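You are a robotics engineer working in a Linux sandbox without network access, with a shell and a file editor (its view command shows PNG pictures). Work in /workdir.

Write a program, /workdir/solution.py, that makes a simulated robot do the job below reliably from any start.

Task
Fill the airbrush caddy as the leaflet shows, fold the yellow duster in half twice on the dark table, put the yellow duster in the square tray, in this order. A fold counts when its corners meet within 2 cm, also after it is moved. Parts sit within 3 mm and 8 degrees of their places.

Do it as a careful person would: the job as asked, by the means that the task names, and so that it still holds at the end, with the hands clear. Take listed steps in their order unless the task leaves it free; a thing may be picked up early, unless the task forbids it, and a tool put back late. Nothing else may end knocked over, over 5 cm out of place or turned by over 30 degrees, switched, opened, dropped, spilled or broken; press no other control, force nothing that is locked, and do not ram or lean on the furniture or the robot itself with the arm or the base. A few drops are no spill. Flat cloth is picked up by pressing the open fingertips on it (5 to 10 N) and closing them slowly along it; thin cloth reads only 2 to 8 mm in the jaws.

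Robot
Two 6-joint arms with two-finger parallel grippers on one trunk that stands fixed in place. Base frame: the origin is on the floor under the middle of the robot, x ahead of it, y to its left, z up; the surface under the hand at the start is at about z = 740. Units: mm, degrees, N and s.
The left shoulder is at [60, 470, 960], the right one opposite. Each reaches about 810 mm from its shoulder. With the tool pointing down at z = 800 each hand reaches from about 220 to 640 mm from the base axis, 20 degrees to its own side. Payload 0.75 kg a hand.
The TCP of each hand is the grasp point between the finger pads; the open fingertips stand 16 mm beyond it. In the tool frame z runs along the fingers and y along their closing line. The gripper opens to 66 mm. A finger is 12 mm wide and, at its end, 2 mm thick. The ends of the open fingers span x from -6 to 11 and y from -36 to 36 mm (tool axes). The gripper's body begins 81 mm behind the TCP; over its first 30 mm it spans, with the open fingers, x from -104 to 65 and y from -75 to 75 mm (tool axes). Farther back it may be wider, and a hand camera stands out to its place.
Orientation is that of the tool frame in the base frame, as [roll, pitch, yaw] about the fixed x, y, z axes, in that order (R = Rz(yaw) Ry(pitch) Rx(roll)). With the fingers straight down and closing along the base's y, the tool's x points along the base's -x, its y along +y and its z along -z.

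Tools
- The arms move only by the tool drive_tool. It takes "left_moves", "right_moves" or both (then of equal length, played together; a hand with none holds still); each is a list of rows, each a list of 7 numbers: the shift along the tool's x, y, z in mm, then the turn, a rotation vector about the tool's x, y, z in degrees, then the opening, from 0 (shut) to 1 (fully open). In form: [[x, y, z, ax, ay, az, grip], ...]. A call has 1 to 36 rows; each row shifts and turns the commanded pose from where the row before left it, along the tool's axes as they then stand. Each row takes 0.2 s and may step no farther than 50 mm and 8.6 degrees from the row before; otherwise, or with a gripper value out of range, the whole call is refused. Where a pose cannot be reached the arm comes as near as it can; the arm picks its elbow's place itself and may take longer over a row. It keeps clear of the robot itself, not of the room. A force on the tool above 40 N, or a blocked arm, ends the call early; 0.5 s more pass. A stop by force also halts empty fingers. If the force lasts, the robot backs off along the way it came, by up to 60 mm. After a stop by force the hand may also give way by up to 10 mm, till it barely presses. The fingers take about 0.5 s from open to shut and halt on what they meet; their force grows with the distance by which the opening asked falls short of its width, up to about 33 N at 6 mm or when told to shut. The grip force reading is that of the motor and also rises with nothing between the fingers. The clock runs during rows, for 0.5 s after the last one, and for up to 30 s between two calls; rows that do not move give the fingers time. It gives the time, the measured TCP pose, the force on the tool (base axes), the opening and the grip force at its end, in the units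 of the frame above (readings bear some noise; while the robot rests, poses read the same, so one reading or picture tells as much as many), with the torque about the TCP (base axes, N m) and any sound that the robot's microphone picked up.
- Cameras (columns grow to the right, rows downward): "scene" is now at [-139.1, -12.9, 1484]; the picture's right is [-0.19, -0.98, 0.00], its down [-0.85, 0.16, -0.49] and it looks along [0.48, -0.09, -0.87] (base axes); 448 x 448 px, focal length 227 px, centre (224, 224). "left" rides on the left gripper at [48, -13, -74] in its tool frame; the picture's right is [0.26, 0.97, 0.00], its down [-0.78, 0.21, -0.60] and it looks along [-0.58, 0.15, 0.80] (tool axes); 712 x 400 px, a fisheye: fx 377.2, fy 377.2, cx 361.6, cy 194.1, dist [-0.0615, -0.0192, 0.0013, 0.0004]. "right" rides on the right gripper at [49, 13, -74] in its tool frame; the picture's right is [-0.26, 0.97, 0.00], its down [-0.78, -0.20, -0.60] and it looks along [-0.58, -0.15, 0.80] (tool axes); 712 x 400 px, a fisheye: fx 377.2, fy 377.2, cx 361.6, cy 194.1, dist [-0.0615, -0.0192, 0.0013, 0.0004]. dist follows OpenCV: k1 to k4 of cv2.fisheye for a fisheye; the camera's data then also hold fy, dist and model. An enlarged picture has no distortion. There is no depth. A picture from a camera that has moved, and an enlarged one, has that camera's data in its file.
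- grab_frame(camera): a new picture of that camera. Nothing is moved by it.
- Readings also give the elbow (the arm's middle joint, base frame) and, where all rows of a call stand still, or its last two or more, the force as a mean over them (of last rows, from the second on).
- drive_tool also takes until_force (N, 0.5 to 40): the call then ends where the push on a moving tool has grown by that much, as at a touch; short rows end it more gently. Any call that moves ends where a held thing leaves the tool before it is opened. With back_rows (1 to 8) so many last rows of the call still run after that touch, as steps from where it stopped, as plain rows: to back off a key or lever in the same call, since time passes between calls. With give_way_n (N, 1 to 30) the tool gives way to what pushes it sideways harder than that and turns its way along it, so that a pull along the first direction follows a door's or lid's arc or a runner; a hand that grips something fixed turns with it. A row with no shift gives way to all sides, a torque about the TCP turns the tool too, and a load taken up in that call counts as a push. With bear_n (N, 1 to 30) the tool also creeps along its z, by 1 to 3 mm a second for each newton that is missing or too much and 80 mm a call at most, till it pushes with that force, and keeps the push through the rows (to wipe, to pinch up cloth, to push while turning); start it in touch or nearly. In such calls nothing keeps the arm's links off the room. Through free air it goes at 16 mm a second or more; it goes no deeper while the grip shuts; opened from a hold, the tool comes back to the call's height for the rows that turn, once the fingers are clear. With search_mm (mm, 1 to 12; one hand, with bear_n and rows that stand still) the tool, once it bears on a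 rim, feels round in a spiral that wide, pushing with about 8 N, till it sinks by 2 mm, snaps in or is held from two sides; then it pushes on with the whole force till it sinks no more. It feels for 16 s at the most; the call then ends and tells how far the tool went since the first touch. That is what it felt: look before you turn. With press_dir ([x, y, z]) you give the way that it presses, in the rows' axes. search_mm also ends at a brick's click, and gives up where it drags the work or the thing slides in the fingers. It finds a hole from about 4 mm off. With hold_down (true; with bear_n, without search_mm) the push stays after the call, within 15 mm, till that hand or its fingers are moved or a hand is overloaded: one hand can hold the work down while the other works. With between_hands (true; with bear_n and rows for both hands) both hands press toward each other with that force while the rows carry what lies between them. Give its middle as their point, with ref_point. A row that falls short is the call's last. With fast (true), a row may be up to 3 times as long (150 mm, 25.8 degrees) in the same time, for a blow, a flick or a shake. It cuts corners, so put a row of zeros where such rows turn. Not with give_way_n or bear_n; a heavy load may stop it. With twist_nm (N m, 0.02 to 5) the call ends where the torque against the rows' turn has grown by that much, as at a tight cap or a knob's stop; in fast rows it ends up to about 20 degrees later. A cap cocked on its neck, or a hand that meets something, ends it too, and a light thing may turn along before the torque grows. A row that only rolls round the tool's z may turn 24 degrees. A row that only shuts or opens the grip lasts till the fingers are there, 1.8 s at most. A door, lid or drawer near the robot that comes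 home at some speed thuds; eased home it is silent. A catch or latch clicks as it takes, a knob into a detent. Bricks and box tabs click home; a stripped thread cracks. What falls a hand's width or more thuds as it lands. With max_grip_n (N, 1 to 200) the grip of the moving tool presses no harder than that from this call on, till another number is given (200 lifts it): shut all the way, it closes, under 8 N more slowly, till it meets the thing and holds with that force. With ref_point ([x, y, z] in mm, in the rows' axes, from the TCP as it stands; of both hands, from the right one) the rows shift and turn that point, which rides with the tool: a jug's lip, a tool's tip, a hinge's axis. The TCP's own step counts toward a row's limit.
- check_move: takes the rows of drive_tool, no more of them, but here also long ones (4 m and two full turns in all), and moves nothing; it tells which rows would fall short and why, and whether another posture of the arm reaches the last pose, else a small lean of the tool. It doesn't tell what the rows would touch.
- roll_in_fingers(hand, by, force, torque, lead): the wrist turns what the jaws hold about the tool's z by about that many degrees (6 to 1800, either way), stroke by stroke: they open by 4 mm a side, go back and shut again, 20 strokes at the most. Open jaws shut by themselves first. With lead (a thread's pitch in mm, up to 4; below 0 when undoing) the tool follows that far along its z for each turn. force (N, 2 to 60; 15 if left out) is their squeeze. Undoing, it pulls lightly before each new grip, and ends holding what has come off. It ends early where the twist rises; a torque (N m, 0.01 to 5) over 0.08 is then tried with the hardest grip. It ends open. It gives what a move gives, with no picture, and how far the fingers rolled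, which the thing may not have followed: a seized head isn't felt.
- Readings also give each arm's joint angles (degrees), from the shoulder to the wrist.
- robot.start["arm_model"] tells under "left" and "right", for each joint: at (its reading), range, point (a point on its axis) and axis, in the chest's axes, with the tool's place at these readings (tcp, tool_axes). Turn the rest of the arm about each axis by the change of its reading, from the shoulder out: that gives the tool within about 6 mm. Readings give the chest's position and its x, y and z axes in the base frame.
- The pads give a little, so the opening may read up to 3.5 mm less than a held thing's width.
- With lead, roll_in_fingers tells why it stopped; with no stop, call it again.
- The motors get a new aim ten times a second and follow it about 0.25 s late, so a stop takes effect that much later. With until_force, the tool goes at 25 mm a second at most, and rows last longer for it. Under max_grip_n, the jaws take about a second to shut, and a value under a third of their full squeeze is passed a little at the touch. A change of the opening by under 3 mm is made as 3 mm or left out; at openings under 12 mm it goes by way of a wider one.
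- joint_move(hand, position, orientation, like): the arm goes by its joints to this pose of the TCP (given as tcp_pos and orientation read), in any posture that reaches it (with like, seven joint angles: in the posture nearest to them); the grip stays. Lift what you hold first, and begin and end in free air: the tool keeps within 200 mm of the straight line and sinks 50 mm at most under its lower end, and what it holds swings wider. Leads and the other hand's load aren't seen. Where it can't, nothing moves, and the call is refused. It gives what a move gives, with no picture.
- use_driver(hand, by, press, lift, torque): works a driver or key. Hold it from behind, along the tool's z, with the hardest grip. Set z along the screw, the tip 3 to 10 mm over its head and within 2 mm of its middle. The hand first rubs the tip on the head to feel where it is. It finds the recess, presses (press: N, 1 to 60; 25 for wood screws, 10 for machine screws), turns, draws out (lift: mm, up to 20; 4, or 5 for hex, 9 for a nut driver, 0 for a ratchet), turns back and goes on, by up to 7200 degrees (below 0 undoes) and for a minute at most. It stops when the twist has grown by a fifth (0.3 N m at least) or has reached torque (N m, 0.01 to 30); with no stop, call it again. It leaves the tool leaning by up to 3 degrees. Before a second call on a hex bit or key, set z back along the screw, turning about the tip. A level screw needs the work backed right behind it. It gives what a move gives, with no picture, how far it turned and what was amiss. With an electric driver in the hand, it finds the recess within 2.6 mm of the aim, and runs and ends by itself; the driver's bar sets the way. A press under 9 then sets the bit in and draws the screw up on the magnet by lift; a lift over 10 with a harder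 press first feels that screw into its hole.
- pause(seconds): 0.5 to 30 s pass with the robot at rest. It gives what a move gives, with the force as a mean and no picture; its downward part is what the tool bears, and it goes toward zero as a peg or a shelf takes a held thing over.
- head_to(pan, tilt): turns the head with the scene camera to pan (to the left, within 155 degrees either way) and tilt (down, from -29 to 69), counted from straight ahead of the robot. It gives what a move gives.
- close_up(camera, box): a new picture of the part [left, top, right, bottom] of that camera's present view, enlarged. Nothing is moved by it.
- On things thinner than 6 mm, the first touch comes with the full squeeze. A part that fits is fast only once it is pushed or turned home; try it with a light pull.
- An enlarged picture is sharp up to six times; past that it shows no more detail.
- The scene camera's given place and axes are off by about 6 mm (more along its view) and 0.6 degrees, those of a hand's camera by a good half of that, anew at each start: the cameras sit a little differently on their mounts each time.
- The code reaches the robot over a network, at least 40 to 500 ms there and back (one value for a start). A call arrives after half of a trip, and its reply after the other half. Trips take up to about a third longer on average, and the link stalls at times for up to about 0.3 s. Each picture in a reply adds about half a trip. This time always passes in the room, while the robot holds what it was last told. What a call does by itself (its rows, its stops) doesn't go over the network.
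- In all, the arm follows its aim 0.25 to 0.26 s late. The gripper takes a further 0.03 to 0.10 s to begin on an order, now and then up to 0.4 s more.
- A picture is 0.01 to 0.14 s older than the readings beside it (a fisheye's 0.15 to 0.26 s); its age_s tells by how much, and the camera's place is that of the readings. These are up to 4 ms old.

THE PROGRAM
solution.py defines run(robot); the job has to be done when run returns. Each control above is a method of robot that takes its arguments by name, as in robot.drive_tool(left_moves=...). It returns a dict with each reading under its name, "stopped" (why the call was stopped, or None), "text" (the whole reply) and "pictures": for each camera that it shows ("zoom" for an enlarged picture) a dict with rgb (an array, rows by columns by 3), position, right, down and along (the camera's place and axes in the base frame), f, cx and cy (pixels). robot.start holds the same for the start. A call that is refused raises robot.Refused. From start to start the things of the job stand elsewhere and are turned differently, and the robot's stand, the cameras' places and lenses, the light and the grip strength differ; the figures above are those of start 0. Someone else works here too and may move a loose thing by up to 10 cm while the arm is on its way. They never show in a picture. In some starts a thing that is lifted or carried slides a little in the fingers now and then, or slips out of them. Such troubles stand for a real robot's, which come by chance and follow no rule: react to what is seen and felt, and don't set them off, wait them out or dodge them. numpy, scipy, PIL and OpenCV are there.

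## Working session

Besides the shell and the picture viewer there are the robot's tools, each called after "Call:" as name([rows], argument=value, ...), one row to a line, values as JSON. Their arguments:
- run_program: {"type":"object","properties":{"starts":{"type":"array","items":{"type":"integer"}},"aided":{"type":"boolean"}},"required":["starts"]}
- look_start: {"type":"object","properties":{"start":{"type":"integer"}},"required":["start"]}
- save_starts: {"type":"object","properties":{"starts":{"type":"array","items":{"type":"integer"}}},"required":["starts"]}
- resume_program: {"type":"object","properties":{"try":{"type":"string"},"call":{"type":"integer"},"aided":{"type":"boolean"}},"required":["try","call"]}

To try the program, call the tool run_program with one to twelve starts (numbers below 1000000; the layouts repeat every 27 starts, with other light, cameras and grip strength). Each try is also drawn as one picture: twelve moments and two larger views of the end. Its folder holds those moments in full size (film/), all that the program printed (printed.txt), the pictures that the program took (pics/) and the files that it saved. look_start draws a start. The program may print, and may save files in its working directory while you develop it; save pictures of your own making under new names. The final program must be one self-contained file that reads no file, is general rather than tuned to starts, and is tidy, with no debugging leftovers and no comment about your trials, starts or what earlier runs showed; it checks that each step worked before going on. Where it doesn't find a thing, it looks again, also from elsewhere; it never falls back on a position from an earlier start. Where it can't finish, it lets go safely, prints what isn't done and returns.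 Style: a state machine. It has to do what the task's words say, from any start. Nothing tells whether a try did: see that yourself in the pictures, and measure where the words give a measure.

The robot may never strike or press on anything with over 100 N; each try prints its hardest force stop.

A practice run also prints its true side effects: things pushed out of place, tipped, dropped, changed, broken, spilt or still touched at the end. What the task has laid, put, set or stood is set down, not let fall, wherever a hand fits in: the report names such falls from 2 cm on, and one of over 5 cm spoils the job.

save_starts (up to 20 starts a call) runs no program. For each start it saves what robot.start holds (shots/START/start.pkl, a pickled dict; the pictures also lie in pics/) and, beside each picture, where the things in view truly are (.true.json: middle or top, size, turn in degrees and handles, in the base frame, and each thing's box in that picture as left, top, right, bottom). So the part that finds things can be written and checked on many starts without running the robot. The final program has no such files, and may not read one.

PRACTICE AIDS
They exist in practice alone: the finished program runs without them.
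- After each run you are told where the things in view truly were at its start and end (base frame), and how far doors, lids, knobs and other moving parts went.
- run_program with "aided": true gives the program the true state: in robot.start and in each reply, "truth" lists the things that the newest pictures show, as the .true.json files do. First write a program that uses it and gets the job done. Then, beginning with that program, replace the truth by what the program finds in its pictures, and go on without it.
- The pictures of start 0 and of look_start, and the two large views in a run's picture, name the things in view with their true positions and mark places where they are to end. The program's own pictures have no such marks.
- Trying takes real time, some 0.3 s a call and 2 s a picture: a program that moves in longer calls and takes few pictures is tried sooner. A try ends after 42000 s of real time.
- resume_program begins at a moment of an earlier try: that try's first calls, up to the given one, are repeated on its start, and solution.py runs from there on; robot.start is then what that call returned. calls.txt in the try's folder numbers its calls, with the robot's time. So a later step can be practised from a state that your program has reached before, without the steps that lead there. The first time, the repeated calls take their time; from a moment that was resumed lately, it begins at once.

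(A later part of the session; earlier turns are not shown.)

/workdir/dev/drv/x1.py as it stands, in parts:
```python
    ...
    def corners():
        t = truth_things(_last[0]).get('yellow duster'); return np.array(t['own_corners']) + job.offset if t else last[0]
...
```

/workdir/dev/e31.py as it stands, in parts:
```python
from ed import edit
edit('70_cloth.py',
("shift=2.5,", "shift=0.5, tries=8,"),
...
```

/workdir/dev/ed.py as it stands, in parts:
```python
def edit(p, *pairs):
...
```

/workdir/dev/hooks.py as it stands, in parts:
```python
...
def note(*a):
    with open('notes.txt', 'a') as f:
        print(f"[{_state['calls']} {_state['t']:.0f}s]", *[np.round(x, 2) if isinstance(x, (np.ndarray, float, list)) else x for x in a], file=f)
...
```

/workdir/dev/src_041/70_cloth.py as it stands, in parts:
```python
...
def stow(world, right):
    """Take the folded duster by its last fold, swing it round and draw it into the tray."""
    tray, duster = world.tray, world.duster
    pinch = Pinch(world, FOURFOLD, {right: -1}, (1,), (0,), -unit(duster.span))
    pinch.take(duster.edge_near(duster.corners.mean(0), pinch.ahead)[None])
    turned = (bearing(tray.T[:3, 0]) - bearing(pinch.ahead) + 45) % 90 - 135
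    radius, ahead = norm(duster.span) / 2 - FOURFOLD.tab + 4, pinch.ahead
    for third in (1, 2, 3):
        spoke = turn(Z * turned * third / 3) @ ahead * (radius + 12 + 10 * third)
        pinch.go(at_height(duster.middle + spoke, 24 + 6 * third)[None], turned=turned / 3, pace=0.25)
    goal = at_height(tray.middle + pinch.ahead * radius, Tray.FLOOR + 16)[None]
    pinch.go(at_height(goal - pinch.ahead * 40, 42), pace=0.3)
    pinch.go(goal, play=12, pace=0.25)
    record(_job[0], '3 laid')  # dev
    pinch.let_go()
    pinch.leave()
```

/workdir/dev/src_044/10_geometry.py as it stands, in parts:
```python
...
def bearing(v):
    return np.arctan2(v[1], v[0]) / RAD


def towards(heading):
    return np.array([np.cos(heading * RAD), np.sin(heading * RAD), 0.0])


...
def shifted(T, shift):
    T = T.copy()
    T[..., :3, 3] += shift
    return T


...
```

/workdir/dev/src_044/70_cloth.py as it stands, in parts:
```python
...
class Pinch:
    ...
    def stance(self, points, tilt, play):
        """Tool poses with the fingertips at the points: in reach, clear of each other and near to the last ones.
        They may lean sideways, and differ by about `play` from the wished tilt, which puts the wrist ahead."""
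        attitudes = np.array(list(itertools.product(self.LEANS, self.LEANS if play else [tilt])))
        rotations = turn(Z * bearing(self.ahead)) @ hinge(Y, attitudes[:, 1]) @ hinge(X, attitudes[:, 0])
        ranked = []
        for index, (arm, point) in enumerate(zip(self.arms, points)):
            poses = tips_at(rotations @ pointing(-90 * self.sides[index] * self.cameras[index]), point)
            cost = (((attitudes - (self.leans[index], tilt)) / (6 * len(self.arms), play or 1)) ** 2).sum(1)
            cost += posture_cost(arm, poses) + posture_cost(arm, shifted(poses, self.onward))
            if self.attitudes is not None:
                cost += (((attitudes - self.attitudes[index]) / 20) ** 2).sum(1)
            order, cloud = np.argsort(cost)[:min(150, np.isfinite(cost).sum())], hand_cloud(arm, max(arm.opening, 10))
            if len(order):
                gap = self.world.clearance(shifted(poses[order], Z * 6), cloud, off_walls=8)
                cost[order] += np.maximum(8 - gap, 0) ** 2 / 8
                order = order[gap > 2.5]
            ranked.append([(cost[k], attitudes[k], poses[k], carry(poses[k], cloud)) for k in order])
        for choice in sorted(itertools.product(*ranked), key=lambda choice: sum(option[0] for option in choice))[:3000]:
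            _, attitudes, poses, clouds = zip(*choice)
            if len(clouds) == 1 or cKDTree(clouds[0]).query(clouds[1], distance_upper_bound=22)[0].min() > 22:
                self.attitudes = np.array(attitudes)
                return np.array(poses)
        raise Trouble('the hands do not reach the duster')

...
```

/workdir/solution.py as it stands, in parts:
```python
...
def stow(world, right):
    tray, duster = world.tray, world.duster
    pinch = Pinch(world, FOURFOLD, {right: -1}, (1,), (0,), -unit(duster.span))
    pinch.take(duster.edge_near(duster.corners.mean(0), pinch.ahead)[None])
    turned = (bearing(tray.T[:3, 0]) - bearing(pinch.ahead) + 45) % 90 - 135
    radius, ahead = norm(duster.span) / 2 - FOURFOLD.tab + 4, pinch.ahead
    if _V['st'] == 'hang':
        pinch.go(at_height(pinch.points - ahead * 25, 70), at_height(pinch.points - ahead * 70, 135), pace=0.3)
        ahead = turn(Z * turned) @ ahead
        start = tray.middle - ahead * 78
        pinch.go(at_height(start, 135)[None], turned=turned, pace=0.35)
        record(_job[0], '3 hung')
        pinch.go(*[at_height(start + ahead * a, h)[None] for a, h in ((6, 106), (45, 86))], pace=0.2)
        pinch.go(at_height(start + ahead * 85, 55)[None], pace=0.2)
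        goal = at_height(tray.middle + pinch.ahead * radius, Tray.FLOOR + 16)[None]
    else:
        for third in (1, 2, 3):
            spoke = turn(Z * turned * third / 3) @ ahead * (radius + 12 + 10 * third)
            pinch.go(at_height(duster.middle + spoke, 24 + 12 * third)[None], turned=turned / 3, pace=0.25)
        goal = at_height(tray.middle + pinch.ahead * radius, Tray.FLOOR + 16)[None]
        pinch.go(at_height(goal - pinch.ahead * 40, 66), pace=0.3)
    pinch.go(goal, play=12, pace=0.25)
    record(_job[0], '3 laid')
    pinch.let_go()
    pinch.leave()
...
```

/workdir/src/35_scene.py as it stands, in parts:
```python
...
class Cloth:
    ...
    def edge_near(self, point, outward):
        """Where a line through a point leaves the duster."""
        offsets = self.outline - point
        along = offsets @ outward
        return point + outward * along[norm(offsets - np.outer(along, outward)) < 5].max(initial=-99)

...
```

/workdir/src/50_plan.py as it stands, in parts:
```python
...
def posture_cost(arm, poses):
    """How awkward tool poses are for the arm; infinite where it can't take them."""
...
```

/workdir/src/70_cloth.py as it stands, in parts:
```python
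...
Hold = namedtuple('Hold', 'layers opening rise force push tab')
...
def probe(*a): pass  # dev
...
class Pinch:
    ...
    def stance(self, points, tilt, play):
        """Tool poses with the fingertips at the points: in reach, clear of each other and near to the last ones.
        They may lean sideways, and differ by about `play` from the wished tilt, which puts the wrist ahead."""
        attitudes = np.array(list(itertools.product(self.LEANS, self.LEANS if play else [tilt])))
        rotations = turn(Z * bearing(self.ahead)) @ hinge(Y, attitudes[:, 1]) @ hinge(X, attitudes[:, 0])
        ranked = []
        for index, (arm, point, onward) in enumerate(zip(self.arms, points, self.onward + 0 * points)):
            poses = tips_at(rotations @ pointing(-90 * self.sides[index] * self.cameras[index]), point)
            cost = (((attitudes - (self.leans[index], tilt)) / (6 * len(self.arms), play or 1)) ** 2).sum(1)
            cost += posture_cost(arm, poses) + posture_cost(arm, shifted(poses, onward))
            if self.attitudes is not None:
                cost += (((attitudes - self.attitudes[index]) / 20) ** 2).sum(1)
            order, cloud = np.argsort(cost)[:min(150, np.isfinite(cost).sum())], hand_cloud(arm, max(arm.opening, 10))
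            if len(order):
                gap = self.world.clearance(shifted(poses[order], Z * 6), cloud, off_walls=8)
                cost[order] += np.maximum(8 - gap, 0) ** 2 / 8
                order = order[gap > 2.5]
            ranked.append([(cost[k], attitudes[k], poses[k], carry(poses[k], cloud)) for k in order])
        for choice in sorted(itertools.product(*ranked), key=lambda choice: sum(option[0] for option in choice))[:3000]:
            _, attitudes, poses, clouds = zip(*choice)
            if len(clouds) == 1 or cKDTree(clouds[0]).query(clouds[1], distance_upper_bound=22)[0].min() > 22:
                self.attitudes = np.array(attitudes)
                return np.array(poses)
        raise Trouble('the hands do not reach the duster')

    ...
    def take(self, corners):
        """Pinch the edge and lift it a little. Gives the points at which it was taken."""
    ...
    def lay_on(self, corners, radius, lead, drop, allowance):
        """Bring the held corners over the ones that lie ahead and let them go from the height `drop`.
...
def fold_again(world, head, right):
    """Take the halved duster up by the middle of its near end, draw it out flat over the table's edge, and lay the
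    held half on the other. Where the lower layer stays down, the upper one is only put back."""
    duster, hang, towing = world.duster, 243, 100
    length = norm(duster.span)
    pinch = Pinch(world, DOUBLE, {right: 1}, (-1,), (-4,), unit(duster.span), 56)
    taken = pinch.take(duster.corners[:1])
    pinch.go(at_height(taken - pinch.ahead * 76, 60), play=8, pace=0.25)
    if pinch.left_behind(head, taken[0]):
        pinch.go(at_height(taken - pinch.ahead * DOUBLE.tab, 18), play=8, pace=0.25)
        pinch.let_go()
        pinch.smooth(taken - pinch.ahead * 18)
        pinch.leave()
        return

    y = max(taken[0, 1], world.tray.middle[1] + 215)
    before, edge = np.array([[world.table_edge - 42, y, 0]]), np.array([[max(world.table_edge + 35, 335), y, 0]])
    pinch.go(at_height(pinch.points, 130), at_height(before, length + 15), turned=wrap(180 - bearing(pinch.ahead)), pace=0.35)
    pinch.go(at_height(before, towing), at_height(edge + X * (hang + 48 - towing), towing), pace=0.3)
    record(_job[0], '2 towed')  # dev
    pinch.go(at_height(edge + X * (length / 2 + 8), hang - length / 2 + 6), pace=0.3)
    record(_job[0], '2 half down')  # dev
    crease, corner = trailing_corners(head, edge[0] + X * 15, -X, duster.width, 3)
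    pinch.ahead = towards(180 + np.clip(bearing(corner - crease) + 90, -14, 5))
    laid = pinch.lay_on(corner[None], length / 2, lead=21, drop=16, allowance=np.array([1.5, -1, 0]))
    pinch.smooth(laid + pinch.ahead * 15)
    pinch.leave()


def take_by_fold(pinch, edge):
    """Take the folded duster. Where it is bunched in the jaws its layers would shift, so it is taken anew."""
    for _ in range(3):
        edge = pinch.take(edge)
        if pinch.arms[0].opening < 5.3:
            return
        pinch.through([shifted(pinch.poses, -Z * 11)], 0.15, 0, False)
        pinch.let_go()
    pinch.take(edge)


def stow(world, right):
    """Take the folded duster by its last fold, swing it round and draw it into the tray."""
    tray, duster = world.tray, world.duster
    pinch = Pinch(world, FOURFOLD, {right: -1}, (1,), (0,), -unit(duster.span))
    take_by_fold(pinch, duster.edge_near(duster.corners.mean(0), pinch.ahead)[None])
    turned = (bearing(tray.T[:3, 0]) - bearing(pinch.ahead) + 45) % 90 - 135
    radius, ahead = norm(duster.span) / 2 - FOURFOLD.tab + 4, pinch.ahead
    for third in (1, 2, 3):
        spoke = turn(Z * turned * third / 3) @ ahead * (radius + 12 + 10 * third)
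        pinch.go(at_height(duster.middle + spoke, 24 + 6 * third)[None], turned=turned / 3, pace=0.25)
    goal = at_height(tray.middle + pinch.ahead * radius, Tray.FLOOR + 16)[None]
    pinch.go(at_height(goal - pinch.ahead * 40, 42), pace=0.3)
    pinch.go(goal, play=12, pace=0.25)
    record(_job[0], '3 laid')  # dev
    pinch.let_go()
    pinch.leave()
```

```bash
cd /workdir/dev; python - <<'EOF'
from ed import edit
edit('70_cloth.py',
("""        for index, (arm, point, onward) in enumerate(zip(self.arms, points, self.onward + 0 * points)):""","""        for index, (arm, point) in enumerate(zip(self.arms, points)):"""),
("posture_cost(arm, shifted(poses, onward))","posture_cost(arm, shifted(poses, self.onward))"),
(("def take_by_fold(","def stow("),""),
("    take_by_fold(pinch, duster.edge_near(duster.corners.mean(0), pinch.ahead)[None])\n","    pinch.take(duster.edge_near(duster.corners.mean(0), pinch.ahead)[None])\n    probe('taken', pinch.arms, size=45)  # dev\n"),
("24 + 6 * third)","24 + 12 * third)"),("pinch.ahead * 40, 42)","pinch.ahead * 40, 66)"),
("""    pinch.ahead = towards(180 + np.clip(bearing(corner - crease) + 90, -14, 5))
    laid = pinch.lay_on(corner[None], length / 2, lead=21, drop=16, allowance=np.array([1.5, -1, 0]))""",
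"""    pinch.ahead = towards(180 + np.clip(bearing(corner - crease) + 90, -14, 5) + _V['rot'])
    laid = pinch.lay_on(corner[None], length / 2, lead=21, drop=16, allowance=np.array([0.5 + _V['rot'] * 0.45, 2, 0]))"""))
EOF
cat > drv/v.py <<'EOF'
_V = dict(rot=0, op=44)
def variant(n):
    global FOURFOLD
    i = n // 27 - 264
    _V['rot'], _V['op'] = (0, -8, -15)[i % 3], (44, 35)[i % 2]
    FOURFOLD = Hold(4, _V['op'], (1.6, 1), 4, 2, _V['op'] * 0.7 + 4)
    note('VARIANT', str(_V))
EOF
python build.py util c11 v; python dry8.py "Pinch.left_behind=lambda *a:0; View.visible=lambda s,p,o:np.ones(len(p),bool); G['_V'].update(rot=-22)" 0,1,5,8,18,26 | cut -c1-330; python -c "print([27*(264+i)+l for i,l in enumerate([18,21,5,8,0,11,19,6,17,2,26,9])])"
```

```text
2962 lines
0 (422, -174) [20,0,[10,46,-35],[-2,32,133]][24,-16,4,0] v[-29,188,166] | [-4,[-17,33,161]][-4,0] v[218,191] | [0,[9,81,-50]][0,0] vNone 250 9
1 (472, -124) [20,4,[14,45,-45],[-6,45,138]][28,-16,4,0] v[-31,183,169] | [-4,[-16,34,156]][-4,0] v[218,191] | [0,[9,82,-50]][0,0] vNone 249 7
5 (522, -24) [20,4,[20,40,-62],[-4,60,140]][32,-20,16,4] v[-31,183,165] | [-4,[-13,38,149]][-4,0] v[218,191] | [4,[9,84,-52]][4,0] vNone 251 8
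8 (522, 26) [16,4,[17,40,-63],[-4,68,143]][24,-8,24,8] v[-34,183,188] | [-4,[-12,45,151]][-4,0] v[218,199] | [16,[17,72,-54]][16,0] vNone 250 6
18 (422, 27) [16,4,[18,29,-57],[-4,58,153]][16,-4,8,4] v[-33,183,160] | [-4,[-16,40,162]][-4,-4] v[218,191] | [4,[11,84,-45]][4,0] vNone 250 7
26 (522, -124) [20,4,[15,50,-52],[-5,53,134]][28,-24,12,4] v[-31,183,165] | [-4,[-13,37,148]][-4,0] v[218,191] | [4,[9,82,-53]][4,0] vNone 253 5
[7146, 7176, 7187, 7217, 7236, 7274, 7309, 7323, 7361, 7373, 7424, 7434]
```

```bash
cd /workdir/dev; python - <<'EOF'
from ed import edit
edit('70_cloth.py',("[0.5 + _V['rot'] * 0.45, 2, 0]","[0.5 + _V['rot'] * 0.45, 2 - _V['rot'] * 0.35, 0]"))
EOF
python build.py util c11 v
```

```text
2962 lines
```

Call:
run_program(starts=[7146,7176,7187,7217,7236,7274,7309,7323,7361,7373,7424,7434], aided=true)

```text
start 7146: the program ran to its end; ended at 483 s after 201 calls; force stops 0; side effects: none; picture: runs/046_start7146/film.png
truly, at the start (base frame, mm): airbrush middle [317.0, 330.0, 756.0], turned -90.0 degrees; red paint bottle middle [480.0, 43.0, 772.0], turned -36.0 degrees; yellow paint bottle middle [273.0, 446.0, 771.0], turned -77.0 degrees; blue paint bottle middle [278.0, 490.0, 771.0], turned 6.0 degrees; green paint bottle middle [381.0, 398.0, 781.0], turned -90.0 degrees; cleaner bottle middle [395.0, 286.0, 784.0], turned 175.0 degrees; large colour cup middle [421.0, 218.0, 765.0], turned -87.0 degrees; small colour cup middle [494.0, 193.0, 763.0], turned -126.0 degrees; moisture trap middle [450.0, 417.0, 772.0], turned -36.0 degrees; brass hose coupler middle [301.0, 208.0, 765.0], turned 42.0 degrees; nozzle pot middle [524.0, 137.0, 756.0], turned -26.0 degrees; needle oil bottle middle [323.0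, 489.0, 771.0], turned -45.0 degrees; yellow duster middle [422.0, 26.0, 741.0], its own corners [[555.0, -110.0, 741.0], [559.0, 150.0, 741.0], [296.0, 157.0, 741.0], [292.0, -103.0, 741.0]], 100% lying open; dark table top [500.0, 50.0, 740.0], turned -90.0 degrees; square tray top [421.0, -245.0, 744.0], turned 90.0 degrees; airbrush project board middle [461.0, 340.0, 745.0], turned -90.0 degrees
truly, at the end (base frame, mm): airbrush middle [317.0, 330.0, 756.0], turned -90.0 degrees; red paint bottle middle [601.0, 383.0, 790.0], turned -5.0 degrees; yellow paint bottle middle [273.0, 446.0, 771.0], turned -77.0 degrees; blue paint bottle middle [278.0, 490.0, 771.0], turned 6.0 degrees; green paint bottle middle [381.0, 398.0, 781.0], turned -90.0 degrees; cleaner bottle middle [395.0, 286.0, 784.0], turned 175.0 degrees; large colour cup middle [421.0, 218.0, 765.0], turned -87.0 degrees; small colour cup middle [494.0, 193.0, 763.0], turned -126.0 degrees; moisture trap middle [450.0, 417.0, 772.0], turned -36.0 degrees; brass hose coupler middle [301.0, 208.0, 765.0], turned 42.0 degrees; nozzle pot middle [554.0, 279.0, 773.0], turned 15.0 degrees; needle oil bottle middle [323.0, 489.0, 771.0], turned -45.0 degrees; yellow duster middle [415.0, -255.0, 751.0], its own corners [[332.0, -217.0, 745.0], [333.0, -211.0, 748.0], [346.0, -208.0, 749.0], [348.0, -215.0, 745.0]], 26% lying open; dark table top [500.0, 50.0, 740.0], turned -90.0 degrees; square tray top [421.0, -245.0, 744.0], turned 90.0 degrees; airbrush project board middle [461.0, 340.0, 745.0], turned -90.0 degrees
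Not done: the airbrush is not in the caddy; the moisture trap is not in the caddy; the small colour cup is not in the caddy; the large colour cup is not in the caddy; the needle oil bottle is not in the caddy; the nozzle pot is not in the caddy; the brass hose coupler is not in the caddy; the cleaner bottle is not in the caddy; the green paint bottle is not in the caddy; the blue paint bottle is not in the caddy; the yellow paint bottle is not in the caddy; the red paint bottle is not in the caddy

start 7176: the program ran to its end; ended at 432 s after 172 calls; force stops 0; side effects: none; picture: runs/046_start7176/film.png
truly, at the start (base frame, mm): airbrush middle [334.0, 358.0, 751.0], turned 14.0 degrees; red paint bottle middle [292.0, 48.0, 781.0], turned -133.0 degrees; yellow paint bottle middle [380.0, 257.0, 781.0], turned -73.0 degrees; blue paint bottle middle [314.0, 147.0, 781.0], turned 77.0 degrees; green paint bottle middle [492.0, 371.0, 752.0], turned 0.0 degrees; cleaner bottle middle [399.0, 126.0, 784.0], turned 5.0 degrees; large colour cup middle [505.0, -98.0, 756.0], turned -148.0 degrees; small colour cup middle [389.0, 190.0, 763.0], turned -154.0 degrees; moisture trap middle [454.0, 240.0, 772.0], turned 170.0 degrees; brass hose coupler middle [433.0, 330.0, 765.0], turned 128.0 degrees; nozzle pot middle [329.0, 234.0, 764.0], turned 174.0 degrees; needle oil bottle middle [453.0, 84.0, 771.0], turned -76.0 degrees; yellow duster middle [422.0, -124.0, 741.0], its own corners [[555.0, -260.0, 741.0], [559.0, 0.0, 741.0], [296.0, 7.0, 741.0], [292.0, -253.0, 741.0]], 100% lying open; dark table top [500.0, -100.0, 740.0], turned -90.0 degrees; square tray top [421.0, -395.0, 744.0], turned 90.0 degrees; airbrush project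 board middle [461.0, 190.0, 745.0], turned -90.0 degrees
truly, at the end (base frame, mm): airbrush middle [334.0, 358.0, 751.0], turned 14.0 degrees; red paint bottle middle [292.0, 48.0, 781.0], turned -133.0 degrees; yellow paint bottle middle [380.0, 257.0, 781.0], turned -73.0 degrees; blue paint bottle middle [314.0, 147.0, 781.0], turned 77.0 degrees; green paint bottle middle [492.0, 371.0, 752.0], turned 0.0 degrees; cleaner bottle middle [399.0, 126.0, 784.0], turned 5.0 degrees; large colour cup middle [555.0, 287.0, 774.0], turned -10.0 degrees; small colour cup middle [389.0, 190.0, 763.0], turned -154.0 degrees; moisture trap middle [454.0, 240.0, 772.0], turned 170.0 degrees; nozzle pot middle [329.0, 234.0, 764.0], turned 174.0 degrees; needle oil bottle middle [453.0, 84.0, 771.0], turned -76.0 degrees; yellow duster middle [425.0, -406.0, 750.0], its own corners [[360.0, -344.0, 746.0], [364.0, -341.0, 747.0], [361.0, -347.0, 748.0], [367.0, -352.0, 745.0]], 26% lying open; dark table top [500.0, -100.0, 740.0], turned -90.0 degrees; square tray top [421.0, -395.0, 744.0], turned 90.0 degrees; square tray middle [421.0, -395.0, 751.0], turned -90.0 degrees
Not done: the airbrush is not in the caddy; the moisture trap is not in the caddy; the small colour cup is not in the caddy; the large colour cup is not in the caddy; the needle oil bottle is not in the caddy; the nozzle pot is not in the caddy; the brass hose coupler is not in the caddy; the cleaner bottle is not in the caddy; the green paint bottle is not in the caddy; the blue paint bottle is not in the caddy; the yellow paint bottle is not in the caddy; the red paint bottle is not in the caddy

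start 7187: the program ran to its end; ended at 422 s after 193 calls; force stops 0; side effects: none; picture: runs/046_start7187/film.png
truly, at the start (base frame, mm): airbrush middle [417.0, 280.0, 756.0], turned -90.0 degrees; red paint bottle middle [481.0, 232.0, 781.0], turned -90.0 degrees; yellow paint bottle middle [514.0, 471.0, 752.0], turned 0.0 degrees; blue paint bottle middle [514.0, 158.0, 781.0], turned -157.0 degrees; green paint bottle middle [533.0, 372.0, 781.0], turned -19.0 degrees; cleaner bottle middle [528.0, 244.0, 784.0], turned -23.0 degrees; large colour cup middle [417.0, 156.0, 765.0], turned 58.0 degrees; moisture trap middle [519.0, -6.0, 763.0], turned -55.0 degrees; brass hose coupler middle [418.0, 435.0, 765.0], turned 90.0 degrees; nozzle pot middle [366.0, 432.0, 754.0], turned 104.0 degrees; needle oil bottle middle [353.0, 299.0, 761.0], turned 44.0 degrees; yellow duster middle [522.0, -23.0, 741.0], its own corners [[655.0, -160.0, 741.0], [659.0, 101.0, 741.0], [396.0, 108.0, 741.0], [392.0, -153.0, 741.0]], 100% lying open; dark table top [599.0, 0.0, 740.0], turned -90.0 degrees; square tray top [521.0, -295.0, 744.0], turned 90.0 degrees; square tray middle [521.0, -295.0, 751.0], turned -90.0 degrees; airbrush project board middle [561.0, 290.0, 745.0], turned -90.0 degrees
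truly, at the end (base frame, mm): airbrush middle [417.0, 280.0, 756.0], turned -90.0 degrees; red paint bottle middle [481.0, 232.0, 781.0], turned -90.0 degrees; yellow paint bottle middle [514.0, 471.0, 752.0], turned 0.0 degrees; blue paint bottle middle [514.0, 158.0, 781.0], turned -157.0 degrees; green paint bottle middle [533.0, 372.0, 781.0], turned -19.0 degrees; cleaner bottle middle [528.0, 244.0, 784.0], turned -23.0 degrees; large colour cup middle [417.0, 156.0, 765.0], turned 58.0 degrees; moisture trap middle [656.0, 305.0, 781.0], turned 5.0 degrees; brass hose coupler middle [418.0, 435.0, 765.0], turned 90.0 degrees; nozzle pot middle [366.0, 432.0, 754.0], turned 104.0 degrees; needle oil bottle middle [353.0, 299.0, 761.0], turned 44.0 degrees; yellow duster middle [527.0, -303.0, 751.0], its own corners [[470.0, -238.0, 745.0], [473.0, -229.0, 745.0], [480.0, -230.0, 747.0], [470.0, -254.0, 745.0]], 27% lying open; dark table top [599.0, 0.0, 740.0], turned -90.0 degrees; square tray top [521.0, -295.0, 744.0], turned 90.0 degrees; square tray middle [521.0, -295.0, 751.0], turned -90.0 degrees
Not done: the airbrush is not in the caddy; the moisture trap is not in the caddy; the small colour cup is not in the caddy; the large colour cup is not in the caddy; the needle oil bottle is not in the caddy; the nozzle pot is not in the caddy; the brass hose coupler is not in the caddy; the cleaner bottle is not in the caddy; the green paint bottle is not in the caddy; the blue paint bottle is not in the caddy; the yellow paint bottle is not in the caddy; the red paint bottle is not in the caddy

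start 7217: the program ran to its end; ended at 440 s after 213 calls; force stops 0; side effects: none; picture: runs/046_start7217/film.png
truly, at the start (base frame, mm): airbrush middle [375.0, 286.0, 749.0], turned -106.0 degrees; red paint bottle middle [473.0, 459.0, 781.0], turned 117.0 degrees; yellow paint bottle middle [490.0, 392.0, 781.0], turned 104.0 degrees; blue paint bottle middle [367.0, 432.0, 771.0], turned -125.0 degrees; green paint bottle middle [496.0, 218.0, 781.0], turned 61.0 degrees; cleaner bottle middle [451.0, 127.0, 775.0], turned -111.0 degrees; large colour cup middle [609.0, 507.0, 759.0], turned 78.0 degrees; small colour cup middle [548.0, 417.0, 763.0], turned -55.0 degrees; moisture trap middle [571.0, 115.0, 763.0], turned 170.0 degrees; brass hose coupler middle [413.0, 400.0, 765.0], turned 34.0 degrees; needle oil bottle middle [395.0, 485.0, 771.0], turned -95.0 degrees; yellow duster middle [522.0, 26.0, 741.0], its own corners [[655.0, -110.0, 741.0], [659.0, 150.0, 741.0], [396.0, 157.0, 741.0], [392.0, -103.0, 741.0]], 100% lying open; dark table top [600.0, 50.0, 740.0], turned -90.0 degrees; square tray top [521.0, -245.0, 744.0], turned 90.0 degrees; airbrush project board middle [561.0, 340.0, 745.0], turned -90.0 degrees; square tray middle [521.0, -245.0, 751.0], turned -90.0 degrees
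truly, at the end (base frame, mm): airbrush middle [375.0, 286.0, 749.0], turned -106.0 degrees; red paint bottle middle [473.0, 459.0, 781.0], turned 117.0 degrees; yellow paint bottle middle [490.0, 392.0, 781.0], turned 104.0 degrees; blue paint bottle middle [367.0, 432.0, 771.0], turned -125.0 degrees; green paint bottle middle [496.0, 218.0, 781.0], turned 61.0 degrees; cleaner bottle middle [701.0, 434.0, 793.0], turned -59.0 degrees; large colour cup middle [609.0, 507.0, 759.0], turned 78.0 degrees; small colour cup middle [548.0, 417.0, 763.0], turned -55.0 degrees; brass hose coupler middle [413.0, 400.0, 765.0], turned 34.0 degrees; needle oil bottle middle [395.0, 485.0, 771.0], turned -95.0 degrees; yellow duster middle [517.0, -244.0, 750.0], its own corners [[451.0, -182.0, 746.0], [456.0, -181.0, 747.0], [445.0, -196.0, 746.0], [455.0, -192.0, 745.0]], 27% lying open; dark table top [600.0, 50.0, 740.0], turned -90.0 degrees; square tray top [521.0, -245.0, 744.0], turned 90.0 degrees; airbrush project board middle [561.0, 340.0, 745.0], turned -90.0 degrees
Not done: the airbrush is not in the caddy; the moisture trap is not in the caddy; the small colour cup is not in the caddy; the large colour cup is not in the caddy; the needle oil bottle is not in the caddy; the nozzle pot is not in the caddy; the brass hose coupler is not in the caddy; the cleaner bottle is not in the caddy; the green paint bottle is not in the caddy; the blue paint bottle is not in the caddy; the yellow paint bottle is not in the caddy; the red paint bottle is not in the caddy

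start 7236: the program ran to its end; ended at 483 s after 187 calls; force stops 0; side effects: none; picture: runs/046_start7236/film.png
truly, at the start (base frame, mm): airbrush middle [317.0, 130.0, 756.0], turned -90.0 degrees; red paint bottle middle [449.0, 233.0, 781.0], turned 158.0 degrees; yellow paint bottle middle [312.0, -1.0, 781.0], turned 14.0 degrees; blue paint bottle middle [399.0, -141.0, 772.0], turned 3.0 degrees; green paint bottle middle [458.0, 307.0, 771.0], turned -106.0 degrees; cleaner bottle middle [391.0, 164.0, 784.0], turned -75.0 degrees; large colour cup middle [366.0, 322.0, 753.0], turned -6.0 degrees; small colour cup middle [342.0, 232.0, 763.0], turned 159.0 degrees; moisture trap middle [533.0, -3.0, 772.0], turned -95.0 degrees; brass hose coupler middle [263.0, 286.0, 755.0], turned -59.0 degrees; nozzle pot middle [499.0, -94.0, 755.0], turned 35.0 degrees; needle oil bottle middle [383.0, 215.0, 771.0], turned 180.0 degrees; yellow duster middle [422.0, -173.0, 741.0], its own corners [[555.0, -310.0, 741.0], [559.0, -49.0, 741.0], [296.0, -42.0, 741.0], [292.0, -303.0, 741.0]], 100% lying open; dark table top [500.0, -150.0, 740.0], turned -90.0 degrees; square tray top [421.0, -445.0, 744.0], turned 90.0 degrees; caddy leaflet middle [657.0, -255.0, 885.0], turned -91.0 degrees
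truly, at the end (base frame, mm): airbrush middle [317.0, 130.0, 756.0], turned -90.0 degrees; red paint bottle middle [449.0, 233.0, 781.0], turned 158.0 degrees; yellow paint bottle middle [312.0, -1.0, 781.0], turned 14.0 degrees; blue paint bottle middle [601.0, 90.0, 790.0], turned 52.0 degrees; green paint bottle middle [458.0, 307.0, 771.0], turned -106.0 degrees; cleaner bottle middle [391.0, 164.0, 784.0], turned -75.0 degrees; large colour cup middle [366.0, 322.0, 753.0], turned -6.0 degrees; small colour cup middle [342.0, 232.0, 763.0], turned 159.0 degrees; moisture trap middle [533.0, -3.0, 772.0], turned -95.0 degrees; brass hose coupler middle [263.0, 286.0, 755.0], turned -59.0 degrees; nozzle pot middle [556.0, 77.0, 773.0], turned 124.0 degrees; needle oil bottle middle [383.0, 215.0, 771.0], turned 180.0 degrees; yellow duster middle [426.0, -440.0, 750.0], its own corners [[363.0, -366.0, 746.0], [374.0, -377.0, 749.0], [381.0, -379.0, 757.0], [365.0, -379.0, 745.0]], 27% lying open; dark table top [500.0, -150.0, 740.0], turned -90.0 degrees; square tray top [421.0, -445.0, 744.0], turned 90.0 degrees; square tray middle [421.0, -445.0, 751.0], turned -90.0 degrees
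Not done: the airbrush is not in the caddy; the moisture trap is not in the caddy; the small colour cup is not in the caddy; the large colour cup is not in the caddy; the needle oil bottle is not in the caddy; the nozzle pot is not in the caddy; the brass hose coupler is not in the caddy; the cleaner bottle is not in the caddy; the green paint bottle is not in the caddy; the blue paint bottle is not in the caddy; the yellow paint bottle is not in the caddy; the red paint bottle is not in the caddy

start 7274: the program ran to its end; ended at 523 s after 219 calls; force stops 0; side effects: none; picture: runs/046_start7274/film.png
truly, at the start (base frame, mm): airbrush middle [417.0, 280.0, 756.0], turned -90.0 degrees; red paint bottle middle [481.0, 341.0, 781.0], turned -172.0 degrees; yellow paint bottle middle [540.0, 427.0, 781.0], turned -89.0 degrees; blue paint bottle middle [514.0, 163.0, 781.0], turned -106.0 degrees; green paint bottle middle [473.0, 277.0, 781.0], turned 43.0 degrees; cleaner bottle middle [402.0, 422.0, 784.0], turned -4.0 degrees; large colour cup middle [415.0, 141.0, 765.0], turned 93.0 degrees; small colour cup middle [359.0, 381.0, 748.0], turned -90.0 degrees; moisture trap middle [545.0, 377.0, 772.0], turned 58.0 degrees; brass hose coupler middle [589.0, 28.0, 756.0], turned -141.0 degrees; nozzle pot middle [364.0, 314.0, 754.0], turned 160.0 degrees; needle oil bottle middle [553.0, 79.0, 762.0], turned -44.0 degrees; yellow duster middle [522.0, -24.0, 741.0], its own corners [[655.0, -160.0, 741.0], [659.0, 100.0, 741.0], [396.0, 107.0, 741.0], [392.0, -153.0, 741.0]], 100% lying open; dark table top [600.0, 0.0, 740.0], turned -90.0 degrees; square tray top [521.0, -295.0, 744.0], turned 90.0 degrees; square tray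 middle [521.0, -295.0, 751.0], turned -90.0 degrees
truly, at the end (base frame, mm): airbrush middle [417.0, 280.0, 756.0], turned -90.0 degrees; red paint bottle middle [481.0, 341.0, 781.0], turned -172.0 degrees; yellow paint bottle middle [540.0, 427.0, 781.0], turned -89.0 degrees; blue paint bottle middle [514.0, 163.0, 781.0], turned -106.0 degrees; green paint bottle middle [473.0, 277.0, 781.0], turned 43.0 degrees; cleaner bottle middle [402.0, 422.0, 784.0], turned -4.0 degrees; large colour cup middle [655.0, 387.0, 774.0], turned 123.0 degrees; small colour cup middle [359.0, 381.0, 748.0], turned -90.0 degrees; moisture trap middle [545.0, 377.0, 772.0], turned 58.0 degrees; brass hose coupler middle [656.0, 265.0, 774.0], turned -112.0 degrees; nozzle pot middle [364.0, 314.0, 754.0], turned 160.0 degrees; needle oil bottle middle [656.0, 187.0, 780.0], turned -54.0 degrees; yellow duster middle [520.0, -290.0, 750.0], its own corners [[456.0, -215.0, 746.0], [457.0, -239.0, 749.0], [454.0, -244.0, 749.0], [458.0, -228.0, 745.0]], 27% lying open; dark table top [600.0, 0.0, 740.0], turned -90.0 degrees; square tray top [521.0, -295.0, 744.0], turned 90.0 degrees; square tray middle [521.0, -295.0, 751.0], turned -90.0 degrees
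Not done: the airbrush is not in the caddy; the moisture trap is not in the caddy; the small colour cup is not in the caddy; the large colour cup is not in the caddy; the needle oil bottle is not in the caddy; the nozzle pot is not in the caddy; the brass hose coupler is not in the caddy; the cleaner bottle is not in the caddy; the green paint bottle is not in the caddy; the blue paint bottle is not in the caddy; the yellow paint bottle is not in the caddy; the red paint bottle is not in the caddy

start 7309: the program ran to its end; ended at 516 s after 197 calls; force stops 0; side effects: none; picture: runs/046_start7309/film.png
truly, at the start (base frame, mm): airbrush middle [417.0, 180.0, 756.0], turned -90.0 degrees; red paint bottle middle [465.0, 139.0, 781.0], turned 94.0 degrees; yellow paint bottle middle [445.0, 298.0, 781.0], turned 5.0 degrees; blue paint bottle middle [528.0, 315.0, 781.0], turned -70.0 degrees; green paint bottle middle [412.0, 371.0, 752.0], turned -1.0 degrees; cleaner bottle middle [535.0, 138.0, 784.0], turned -141.0 degrees; large colour cup middle [410.0, 56.0, 765.0], turned 92.0 degrees; small colour cup middle [509.0, 227.0, 763.0], turned 170.0 degrees; brass hose coupler middle [524.0, 59.0, 765.0], turned -93.0 degrees; needle oil bottle middle [553.0, 356.0, 761.0], turned -17.0 degrees; yellow duster middle [522.0, -123.0, 741.0], its own corners [[655.0, -260.0, 741.0], [659.0, 1.0, 741.0], [396.0, 8.0, 741.0], [392.0, -253.0, 741.0]], 100% lying open; dark table top [600.0, -100.0, 740.0], turned -90.0 degrees; square tray top [521.0, -395.0, 744.0], turned 90.0 degrees; square tray middle [521.0, -395.0, 751.0], turned -90.0 degrees; airbrush project board middle [561.0, 190.0, 745.0], turned -90.0 degrees;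 caddy leaflet middle [743.0, -200.0, 885.0], turned -90.0 degrees
truly, at the end (base frame, mm): airbrush middle [417.0, 180.0, 756.0], turned -90.0 degrees; red paint bottle middle [465.0, 139.0, 781.0], turned 94.0 degrees; yellow paint bottle middle [445.0, 298.0, 781.0], turned 5.0 degrees; blue paint bottle middle [528.0, 315.0, 781.0], turned -70.0 degrees; green paint bottle middle [412.0, 371.0, 752.0], turned -1.0 degrees; cleaner bottle middle [535.0, 138.0, 784.0], turned -141.0 degrees; large colour cup middle [410.0, 56.0, 765.0], turned 92.0 degrees; small colour cup middle [509.0, 227.0, 763.0], turned 170.0 degrees; moisture trap middle [479.0, 90.0, 772.0], turned -108.0 degrees; brass hose coupler middle [524.0, 59.0, 765.0], turned -93.0 degrees; nozzle pot middle [654.0, 130.0, 773.0], turned 74.0 degrees; needle oil bottle middle [553.0, 356.0, 761.0], turned -17.0 degrees; yellow duster middle [522.0, -389.0, 750.0], its own corners [[480.0, -306.0, 746.0], [463.0, -340.0, 748.0], [458.0, -338.0, 750.0], [456.0, -318.0, 749.0]], 30% lying open; dark table top [600.0, -100.0, 740.0], turned -90.0 degrees; square tray top [521.0, -395.0, 744.0], turned 90.0 degrees; square tray middle [521.0, -395.0, 751.0], turned -90.0 degrees
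Not done: the corners of the duster do not meet; the airbrush is not in the caddy; the moisture trap is not in the caddy; the small colour cup is not in the caddy; the large colour cup is not in the caddy; the needle oil bottle is not in the caddy; the nozzle pot is not in the caddy; the brass hose coupler is not in the caddy; the cleaner bottle is not in the caddy; the green paint bottle is not in the caddy; the blue paint bottle is not in the caddy; the yellow paint bottle is not in the caddy; the red paint bottle is not in the caddy

start 7323: the program ran to its end; ended at 515 s after 239 calls; force stops 0; side effects: none; picture: runs/046_start7323/film.png
truly, at the start (base frame, mm): airbrush middle [294.0, 365.0, 761.0], turned 73.0 degrees; red paint bottle middle [469.0, 473.0, 752.0], turned -178.0 degrees; yellow paint bottle middle [521.0, 456.0, 771.0], turned 176.0 degrees; blue paint bottle middle [302.0, 251.0, 781.0], turned -114.0 degrees; green paint bottle middle [545.0, 77.0, 773.0], turned 147.0 degrees; cleaner bottle middle [433.0, 314.0, 784.0], turned -84.0 degrees; large colour cup middle [316.0, 142.0, 765.0], turned 34.0 degrees; small colour cup middle [380.0, 417.0, 763.0], turned 47.0 degrees; moisture trap middle [420.0, 481.0, 750.0], turned -2.0 degrees; brass hose coupler middle [350.0, 211.0, 765.0], turned -104.0 degrees; nozzle pot middle [394.0, 57.0, 755.0], turned -60.0 degrees; needle oil bottle middle [421.0, -42.0, 762.0], turned 143.0 degrees; yellow duster middle [422.0, -24.0, 741.0], its own corners [[555.0, -160.0, 741.0], [559.0, 100.0, 741.0], [296.0, 107.0, 741.0], [292.0, -153.0, 741.0]], 100% lying open; dark table top [500.0, 0.0, 740.0], turned -90.0 degrees; square tray top [421.0, -295.0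, 744.0], turned 90.0 degrees; caddy leaflet middle [653.0, -96.0, 885.0], turned -89.0 degrees
truly, at the end (base frame, mm): airbrush middle [293.0, 365.0, 761.0], turned 73.0 degrees; red paint bottle middle [469.0, 473.0, 752.0], turned -178.0 degrees; yellow paint bottle middle [521.0, 456.0, 771.0], turned 176.0 degrees; blue paint bottle middle [302.0, 251.0, 781.0], turned -114.0 degrees; green paint bottle middle [602.0, 191.0, 790.0], turned 167.0 degrees; cleaner bottle middle [433.0, 314.0, 784.0], turned -84.0 degrees; large colour cup middle [556.0, 387.0, 774.0], turned 72.0 degrees; small colour cup middle [380.0, 417.0, 763.0], turned 47.0 degrees; moisture trap middle [420.0, 481.0, 750.0], turned -2.0 degrees; brass hose coupler middle [350.0, 211.0, 765.0], turned -104.0 degrees; nozzle pot middle [555.0, 228.0, 773.0], turned -60.0 degrees; needle oil bottle middle [554.0, 188.0, 780.0], turned -177.0 degrees; yellow duster middle [430.0, -98.0, 748.0], its own corners [[333.0, -86.0, 741.0], [398.0, -166.0, 742.0], [396.0, -166.0, 744.0], [365.0, -194.0, 748.0]], 39% lying open; dark table top [500.0, 0.0, 740.0], turned -90.0 degrees; square tray top [421.0, -295.0, 744.0], turned 90.0 degrees; square tray middle [421.0, -295.0, 751.0], turned -90.0 degrees
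Not done: the airbrush is not in the caddy; the moisture trap is not in the caddy; the small colour cup is not in the caddy; the large colour cup is not in the caddy; the needle oil bottle is not in the caddy; the nozzle pot is not in the caddy; the brass hose coupler is not in the caddy; the cleaner bottle is not in the caddy; the green paint bottle is not in the caddy; the blue paint bottle is not in the caddy; the yellow paint bottle is not in the caddy; the red paint bottle is not in the caddy; the duster is not in the tray, folded twice

start 7361: the program ran to its end; ended at 499 s after 228 calls; force stops 0; side effects: none; picture: runs/046_start7361/film.png
truly, at the start (base frame, mm): airbrush middle [377.0, 500.0, 751.0], turned 88.0 degrees; red paint bottle middle [363.0, 310.0, 771.0], turned 41.0 degrees; yellow paint bottle middle [483.0, 418.0, 781.0], turned 145.0 degrees; blue paint bottle middle [531.0, 90.0, 772.0], turned 71.0 degrees; green paint bottle middle [651.0, 121.0, 772.0], turned -70.0 degrees; cleaner bottle middle [421.0, 300.0, 784.0], turned -131.0 degrees; large colour cup middle [426.0, 446.0, 765.0], turned -82.0 degrees; small colour cup middle [627.0, 520.0, 748.0], turned -178.0 degrees; moisture trap middle [484.0, 222.0, 772.0], turned -13.0 degrees; brass hose coupler middle [376.0, 167.0, 747.0], turned -2.0 degrees; nozzle pot middle [516.0, 466.0, 764.0], turned 82.0 degrees; needle oil bottle middle [361.0, 363.0, 761.0], turned -62.0 degrees; yellow duster middle [522.0, 27.0, 741.0], its own corners [[655.0, -110.0, 741.0], [659.0, 151.0, 741.0], [396.0, 158.0, 741.0], [392.0, -103.0, 741.0]], 100% lying open; dark table top [599.0, 50.0, 740.0], turned -90.0 degrees; square tray top [521.0, -245.0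, 744.0], turned 90.0 degrees; airbrush project board middle [561.0, 340.0, 745.0], turned -90.0 degrees
truly, at the end (base frame, mm): airbrush middle [377.0, 500.0, 751.0], turned 88.0 degrees; red paint bottle middle [363.0, 310.0, 771.0], turned 41.0 degrees; yellow paint bottle middle [483.0, 418.0, 781.0], turned 145.0 degrees; blue paint bottle middle [701.0, 290.0, 790.0], turned 1.0 degrees; cleaner bottle middle [421.0, 300.0, 784.0], turned -131.0 degrees; large colour cup middle [426.0, 446.0, 765.0], turned -82.0 degrees; small colour cup middle [627.0, 520.0, 748.0], turned -178.0 degrees; moisture trap middle [484.0, 222.0, 772.0], turned -13.0 degrees; brass hose coupler middle [418.0, 222.0, 765.0], turned 106.0 degrees; nozzle pot middle [516.0, 466.0, 764.0], turned 82.0 degrees; needle oil bottle middle [361.0, 363.0, 761.0], turned -62.0 degrees; yellow duster middle [523.0, -254.0, 750.0], its own corners [[463.0, -180.0, 747.0], [458.0, -198.0, 748.0], [465.0, -200.0, 750.0], [468.0, -190.0, 745.0]], 26% lying open; dark table top [599.0, 50.0, 740.0], turned -90.0 degrees; square tray top [521.0, -245.0, 744.0], turned 90.0 degrees; airbrush project board middle [561.0, 340.0, 745.0], turned -90.0 degrees
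Not done: the airbrush is not in the caddy; the moisture trap is not in the caddy; the small colour cup is not in the caddy; the large colour cup is not in the caddy; the needle oil bottle is not in the caddy; the nozzle pot is not in the caddy; the brass hose coupler is not in the caddy; the cleaner bottle is not in the caddy; the green paint bottle is not in the caddy; the blue paint bottle is not in the caddy; the yellow paint bottle is not in the caddy; the red paint bottle is not in the caddy

start 7373: the program ran to its end; ended at 548 s after 212 calls; force stops 0; side effects: none; picture: runs/046_start7373/film.png
truly, at the start (base frame, mm): airbrush middle [367.0, 230.0, 756.0], turned -90.0 degrees; red paint bottle middle [319.0, 181.0, 771.0], turned 84.0 degrees; yellow paint bottle middle [432.0, 212.0, 781.0], turned 35.0 degrees; blue paint bottle middle [471.0, 9.0, 772.0], turned -12.0 degrees; green paint bottle middle [334.0, 402.0, 771.0], turned -67.0 degrees; cleaner bottle middle [559.0, 452.0, 755.0], turned 0.0 degrees; large colour cup middle [427.0, -1.0, 756.0], turned 179.0 degrees; small colour cup middle [387.0, 380.0, 763.0], turned -174.0 degrees; moisture trap middle [491.0, 156.0, 772.0], turned 22.0 degrees; brass hose coupler middle [478.0, 200.0, 765.0], turned 162.0 degrees; nozzle pot middle [383.0, 60.0, 750.0], turned -178.0 degrees; needle oil bottle middle [319.0, 356.0, 761.0], turned 18.0 degrees; yellow duster middle [472.0, -73.0, 741.0], its own corners [[605.0, -210.0, 741.0], [609.0, 51.0, 741.0], [346.0, 57.0, 741.0], [342.0, -203.0, 741.0]], 100% lying open; dark table top [550.0, -50.0, 740.0], turned -90.0 degrees; square tray top [471.0, -345.0, 744.0], turned 90.0 degrees; square tray middle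 [471.0, -345.0, 751.0], turned -90.0 degrees
truly, at the end (base frame, mm): airbrush middle [367.0, 230.0, 756.0], turned -90.0 degrees; red paint bottle middle [319.0, 181.0, 771.0], turned 84.0 degrees; yellow paint bottle middle [432.0, 212.0, 781.0], turned 35.0 degrees; blue paint bottle middle [652.0, 189.0, 790.0], turned -21.0 degrees; green paint bottle middle [334.0, 402.0, 771.0], turned -67.0 degrees; cleaner bottle middle [559.0, 452.0, 755.0], turned 0.0 degrees; large colour cup middle [606.0, 338.0, 774.0], turned -160.0 degrees; small colour cup middle [387.0, 380.0, 763.0], turned -174.0 degrees; moisture trap middle [491.0, 156.0, 772.0], turned 22.0 degrees; brass hose coupler middle [478.0, 200.0, 765.0], turned 162.0 degrees; nozzle pot middle [430.0, 119.0, 764.0], turned -65.0 degrees; needle oil bottle middle [319.0, 356.0, 761.0], turned 18.0 degrees; yellow duster middle [471.0, -355.0, 749.0], its own corners [[391.0, -303.0, 746.0], [403.0, -302.0, 748.0], [408.0, -303.0, 750.0], [397.0, -310.0, 745.0]], 27% lying open; dark table top [550.0, -50.0, 740.0], turned -90.0 degrees; square tray top [471.0, -345.0, 744.0], turned 90.0 degrees; square tray middle [471.0, -345.0, 751.0], turned -90.0 degrees
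Not done: the airbrush is not in the caddy; the moisture trap is not in the caddy; the small colour cup is not in the caddy; the large colour cup is not in the caddy; the needle oil bottle is not in the caddy; the nozzle pot is not in the caddy; the brass hose coupler is not in the caddy; the cleaner bottle is not in the caddy; the green paint bottle is not in the caddy; the blue paint bottle is not in the caddy; the yellow paint bottle is not in the caddy; the red paint bottle is not in the caddy

start 7424: the program ran to its end; ended at 448 s after 192 calls; force stops 0; side effects: none; picture: runs/046_start7424/film.png
truly, at the start (base frame, mm): airbrush middle [417.0, 230.0, 756.0], turned -90.0 degrees; red paint bottle middle [573.0, 12.0, 772.0], turned -130.0 degrees; yellow paint bottle middle [621.0, 388.0, 781.0], turned 115.0 degrees; blue paint bottle middle [528.0, 238.0, 781.0], turned 51.0 degrees; green paint bottle middle [486.0, 429.0, 752.0], turned 178.0 degrees; cleaner bottle middle [415.0, 341.0, 784.0], turned 108.0 degrees; large colour cup middle [582.0, 94.0, 765.0], turned -2.0 degrees; small colour cup middle [360.0, 271.0, 753.0], turned -69.0 degrees; moisture trap middle [548.0, 283.0, 772.0], turned 30.0 degrees; brass hose coupler middle [491.0, 186.0, 765.0], turned -95.0 degrees; nozzle pot middle [519.0, 327.0, 764.0], turned 64.0 degrees; needle oil bottle middle [421.0, 118.0, 771.0], turned 38.0 degrees; yellow duster middle [534.0, -97.0, 741.0], its own corners [[667.0, -233.0, 741.0], [671.0, 27.0, 741.0], [408.0, 35.0, 741.0], [404.0, -225.0, 741.0]], 100% lying open; dark table top [600.0, -50.0, 740.0], turned -90.0 degrees; square tray top [521.0, -345.0, 744.0], turned 90.0 degrees; airbrush project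 board middle [561.0, 240.0, 745.0], turned -90.0 degrees
truly, at the end (base frame, mm): airbrush middle [417.0, 230.0, 756.0], turned -90.0 degrees; red paint bottle middle [701.0, 283.0, 790.0], turned -50.0 degrees; yellow paint bottle middle [621.0, 388.0, 781.0], turned 115.0 degrees; blue paint bottle middle [528.0, 238.0, 781.0], turned 51.0 degrees; green paint bottle middle [486.0, 429.0, 752.0], turned 178.0 degrees; cleaner bottle middle [415.0, 341.0, 784.0], turned 108.0 degrees; large colour cup middle [582.0, 94.0, 765.0], turned -2.0 degrees; small colour cup middle [360.0, 271.0, 753.0], turned -69.0 degrees; moisture trap middle [548.0, 283.0, 772.0], turned 30.0 degrees; brass hose coupler middle [491.0, 186.0, 765.0], turned -95.0 degrees; nozzle pot middle [519.0, 327.0, 764.0], turned 64.0 degrees; needle oil bottle middle [421.0, 118.0, 771.0], turned 38.0 degrees; yellow duster middle [525.0, -351.0, 749.0], its own corners [[463.0, -279.0, 747.0], [481.0, -279.0, 748.0], [482.0, -281.0, 750.0], [470.0, -282.0, 745.0]], 27% lying open; dark table top [600.0, -50.0, 740.0], turned -90.0 degrees; square tray top [521.0, -345.0, 744.0], turned 90.0 degrees; square tray middle [521.0, -345.0, 751.0], turned -90.0 degrees
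Not done: the airbrush is not in the caddy; the moisture trap is not in the caddy; the small colour cup is not in the caddy; the large colour cup is not in the caddy; the needle oil bottle is not in the caddy; the nozzle pot is not in the caddy; the brass hose coupler is not in the caddy; the cleaner bottle is not in the caddy; the green paint bottle is not in the caddy; the blue paint bottle is not in the caddy; the yellow paint bottle is not in the caddy; the red paint bottle is not in the caddy

start 7434: the program ran to its end; ended at 612 s after 264 calls; force stops 0; side effects: none; picture: runs/046_start7434/film.png
truly, at the start (base frame, mm): airbrush middle [367.0, 280.0, 756.0], turned -90.0 degrees; red paint bottle middle [457.0, 20.0, 772.0], turned -84.0 degrees; yellow paint bottle middle [348.0, 454.0, 771.0], turned 22.0 degrees; blue paint bottle middle [578.0, 48.0, 772.0], turned 101.0 degrees; green paint bottle middle [343.0, 403.0, 781.0], turned -169.0 degrees; cleaner bottle middle [441.0, 305.0, 784.0], turned 92.0 degrees; large colour cup middle [458.0, 417.0, 765.0], turned -55.0 degrees; small colour cup middle [389.0, 62.0, 754.0], turned -71.0 degrees; moisture trap middle [430.0, 216.0, 772.0], turned 159.0 degrees; brass hose coupler middle [507.0, 80.0, 756.0], turned 180.0 degrees; nozzle pot middle [439.0, 364.0, 764.0], turned -116.0 degrees; needle oil bottle middle [527.0, 462.0, 748.0], turned 0.0 degrees; yellow duster middle [472.0, -24.0, 741.0], its own corners [[605.0, -160.0, 741.0], [609.0, 100.0, 741.0], [346.0, 107.0, 741.0], [342.0, -153.0, 741.0]], 100% lying open; dark table top [550.0, 0.0, 740.0], turned -90.0 degrees; square tray top [471.0, -295.0, 744.0], turned 90.0 degrees; square tray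 middle [471.0, -295.0, 751.0], turned -90.0 degrees
truly, at the end (base frame, mm): airbrush middle [367.0, 280.0, 756.0], turned -90.0 degrees; red paint bottle middle [651.0, 332.0, 790.0], turned -44.0 degrees; yellow paint bottle middle [348.0, 454.0, 771.0], turned 22.0 degrees; blue paint bottle middle [652.0, 240.0, 790.0], turned 60.0 degrees; green paint bottle middle [343.0, 403.0, 781.0], turned -169.0 degrees; cleaner bottle middle [441.0, 305.0, 784.0], turned 92.0 degrees; large colour cup middle [458.0, 417.0, 765.0], turned -55.0 degrees; small colour cup middle [605.0, 345.0, 772.0], turned -16.0 degrees; moisture trap middle [430.0, 216.0, 772.0], turned 159.0 degrees; brass hose coupler middle [606.0, 265.0, 774.0], turned -160.0 degrees; nozzle pot middle [439.0, 364.0, 764.0], turned -116.0 degrees; needle oil bottle middle [527.0, 462.0, 748.0], turned 0.0 degrees; yellow duster middle [480.0, -308.0, 749.0], its own corners [[410.0, -250.0, 745.0], [410.0, -250.0, 747.0], [408.0, -260.0, 749.0], [416.0, -262.0, 745.0]], 27% lying open; dark table top [550.0, 0.0, 740.0], turned -90.0 degrees; square tray top [471.0, -295.0, 744.0], turned 90.0 degrees; square tray middle [471.0, -295.0, 751.0], turned -90.0 degrees
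Not done: the airbrush is not in the caddy; the moisture trap is not in the caddy; the small colour cup is not in the caddy; the large colour cup is not in the caddy; the needle oil bottle is not in the caddy; the nozzle pot is not in the caddy; the brass hose coupler is not in the caddy; the cleaner bottle is not in the caddy; the green paint bottle is not in the caddy; the blue paint bottle is not in the caddy; the yellow paint bottle is not in the caddy; the red paint bottle is not in the caddy
```

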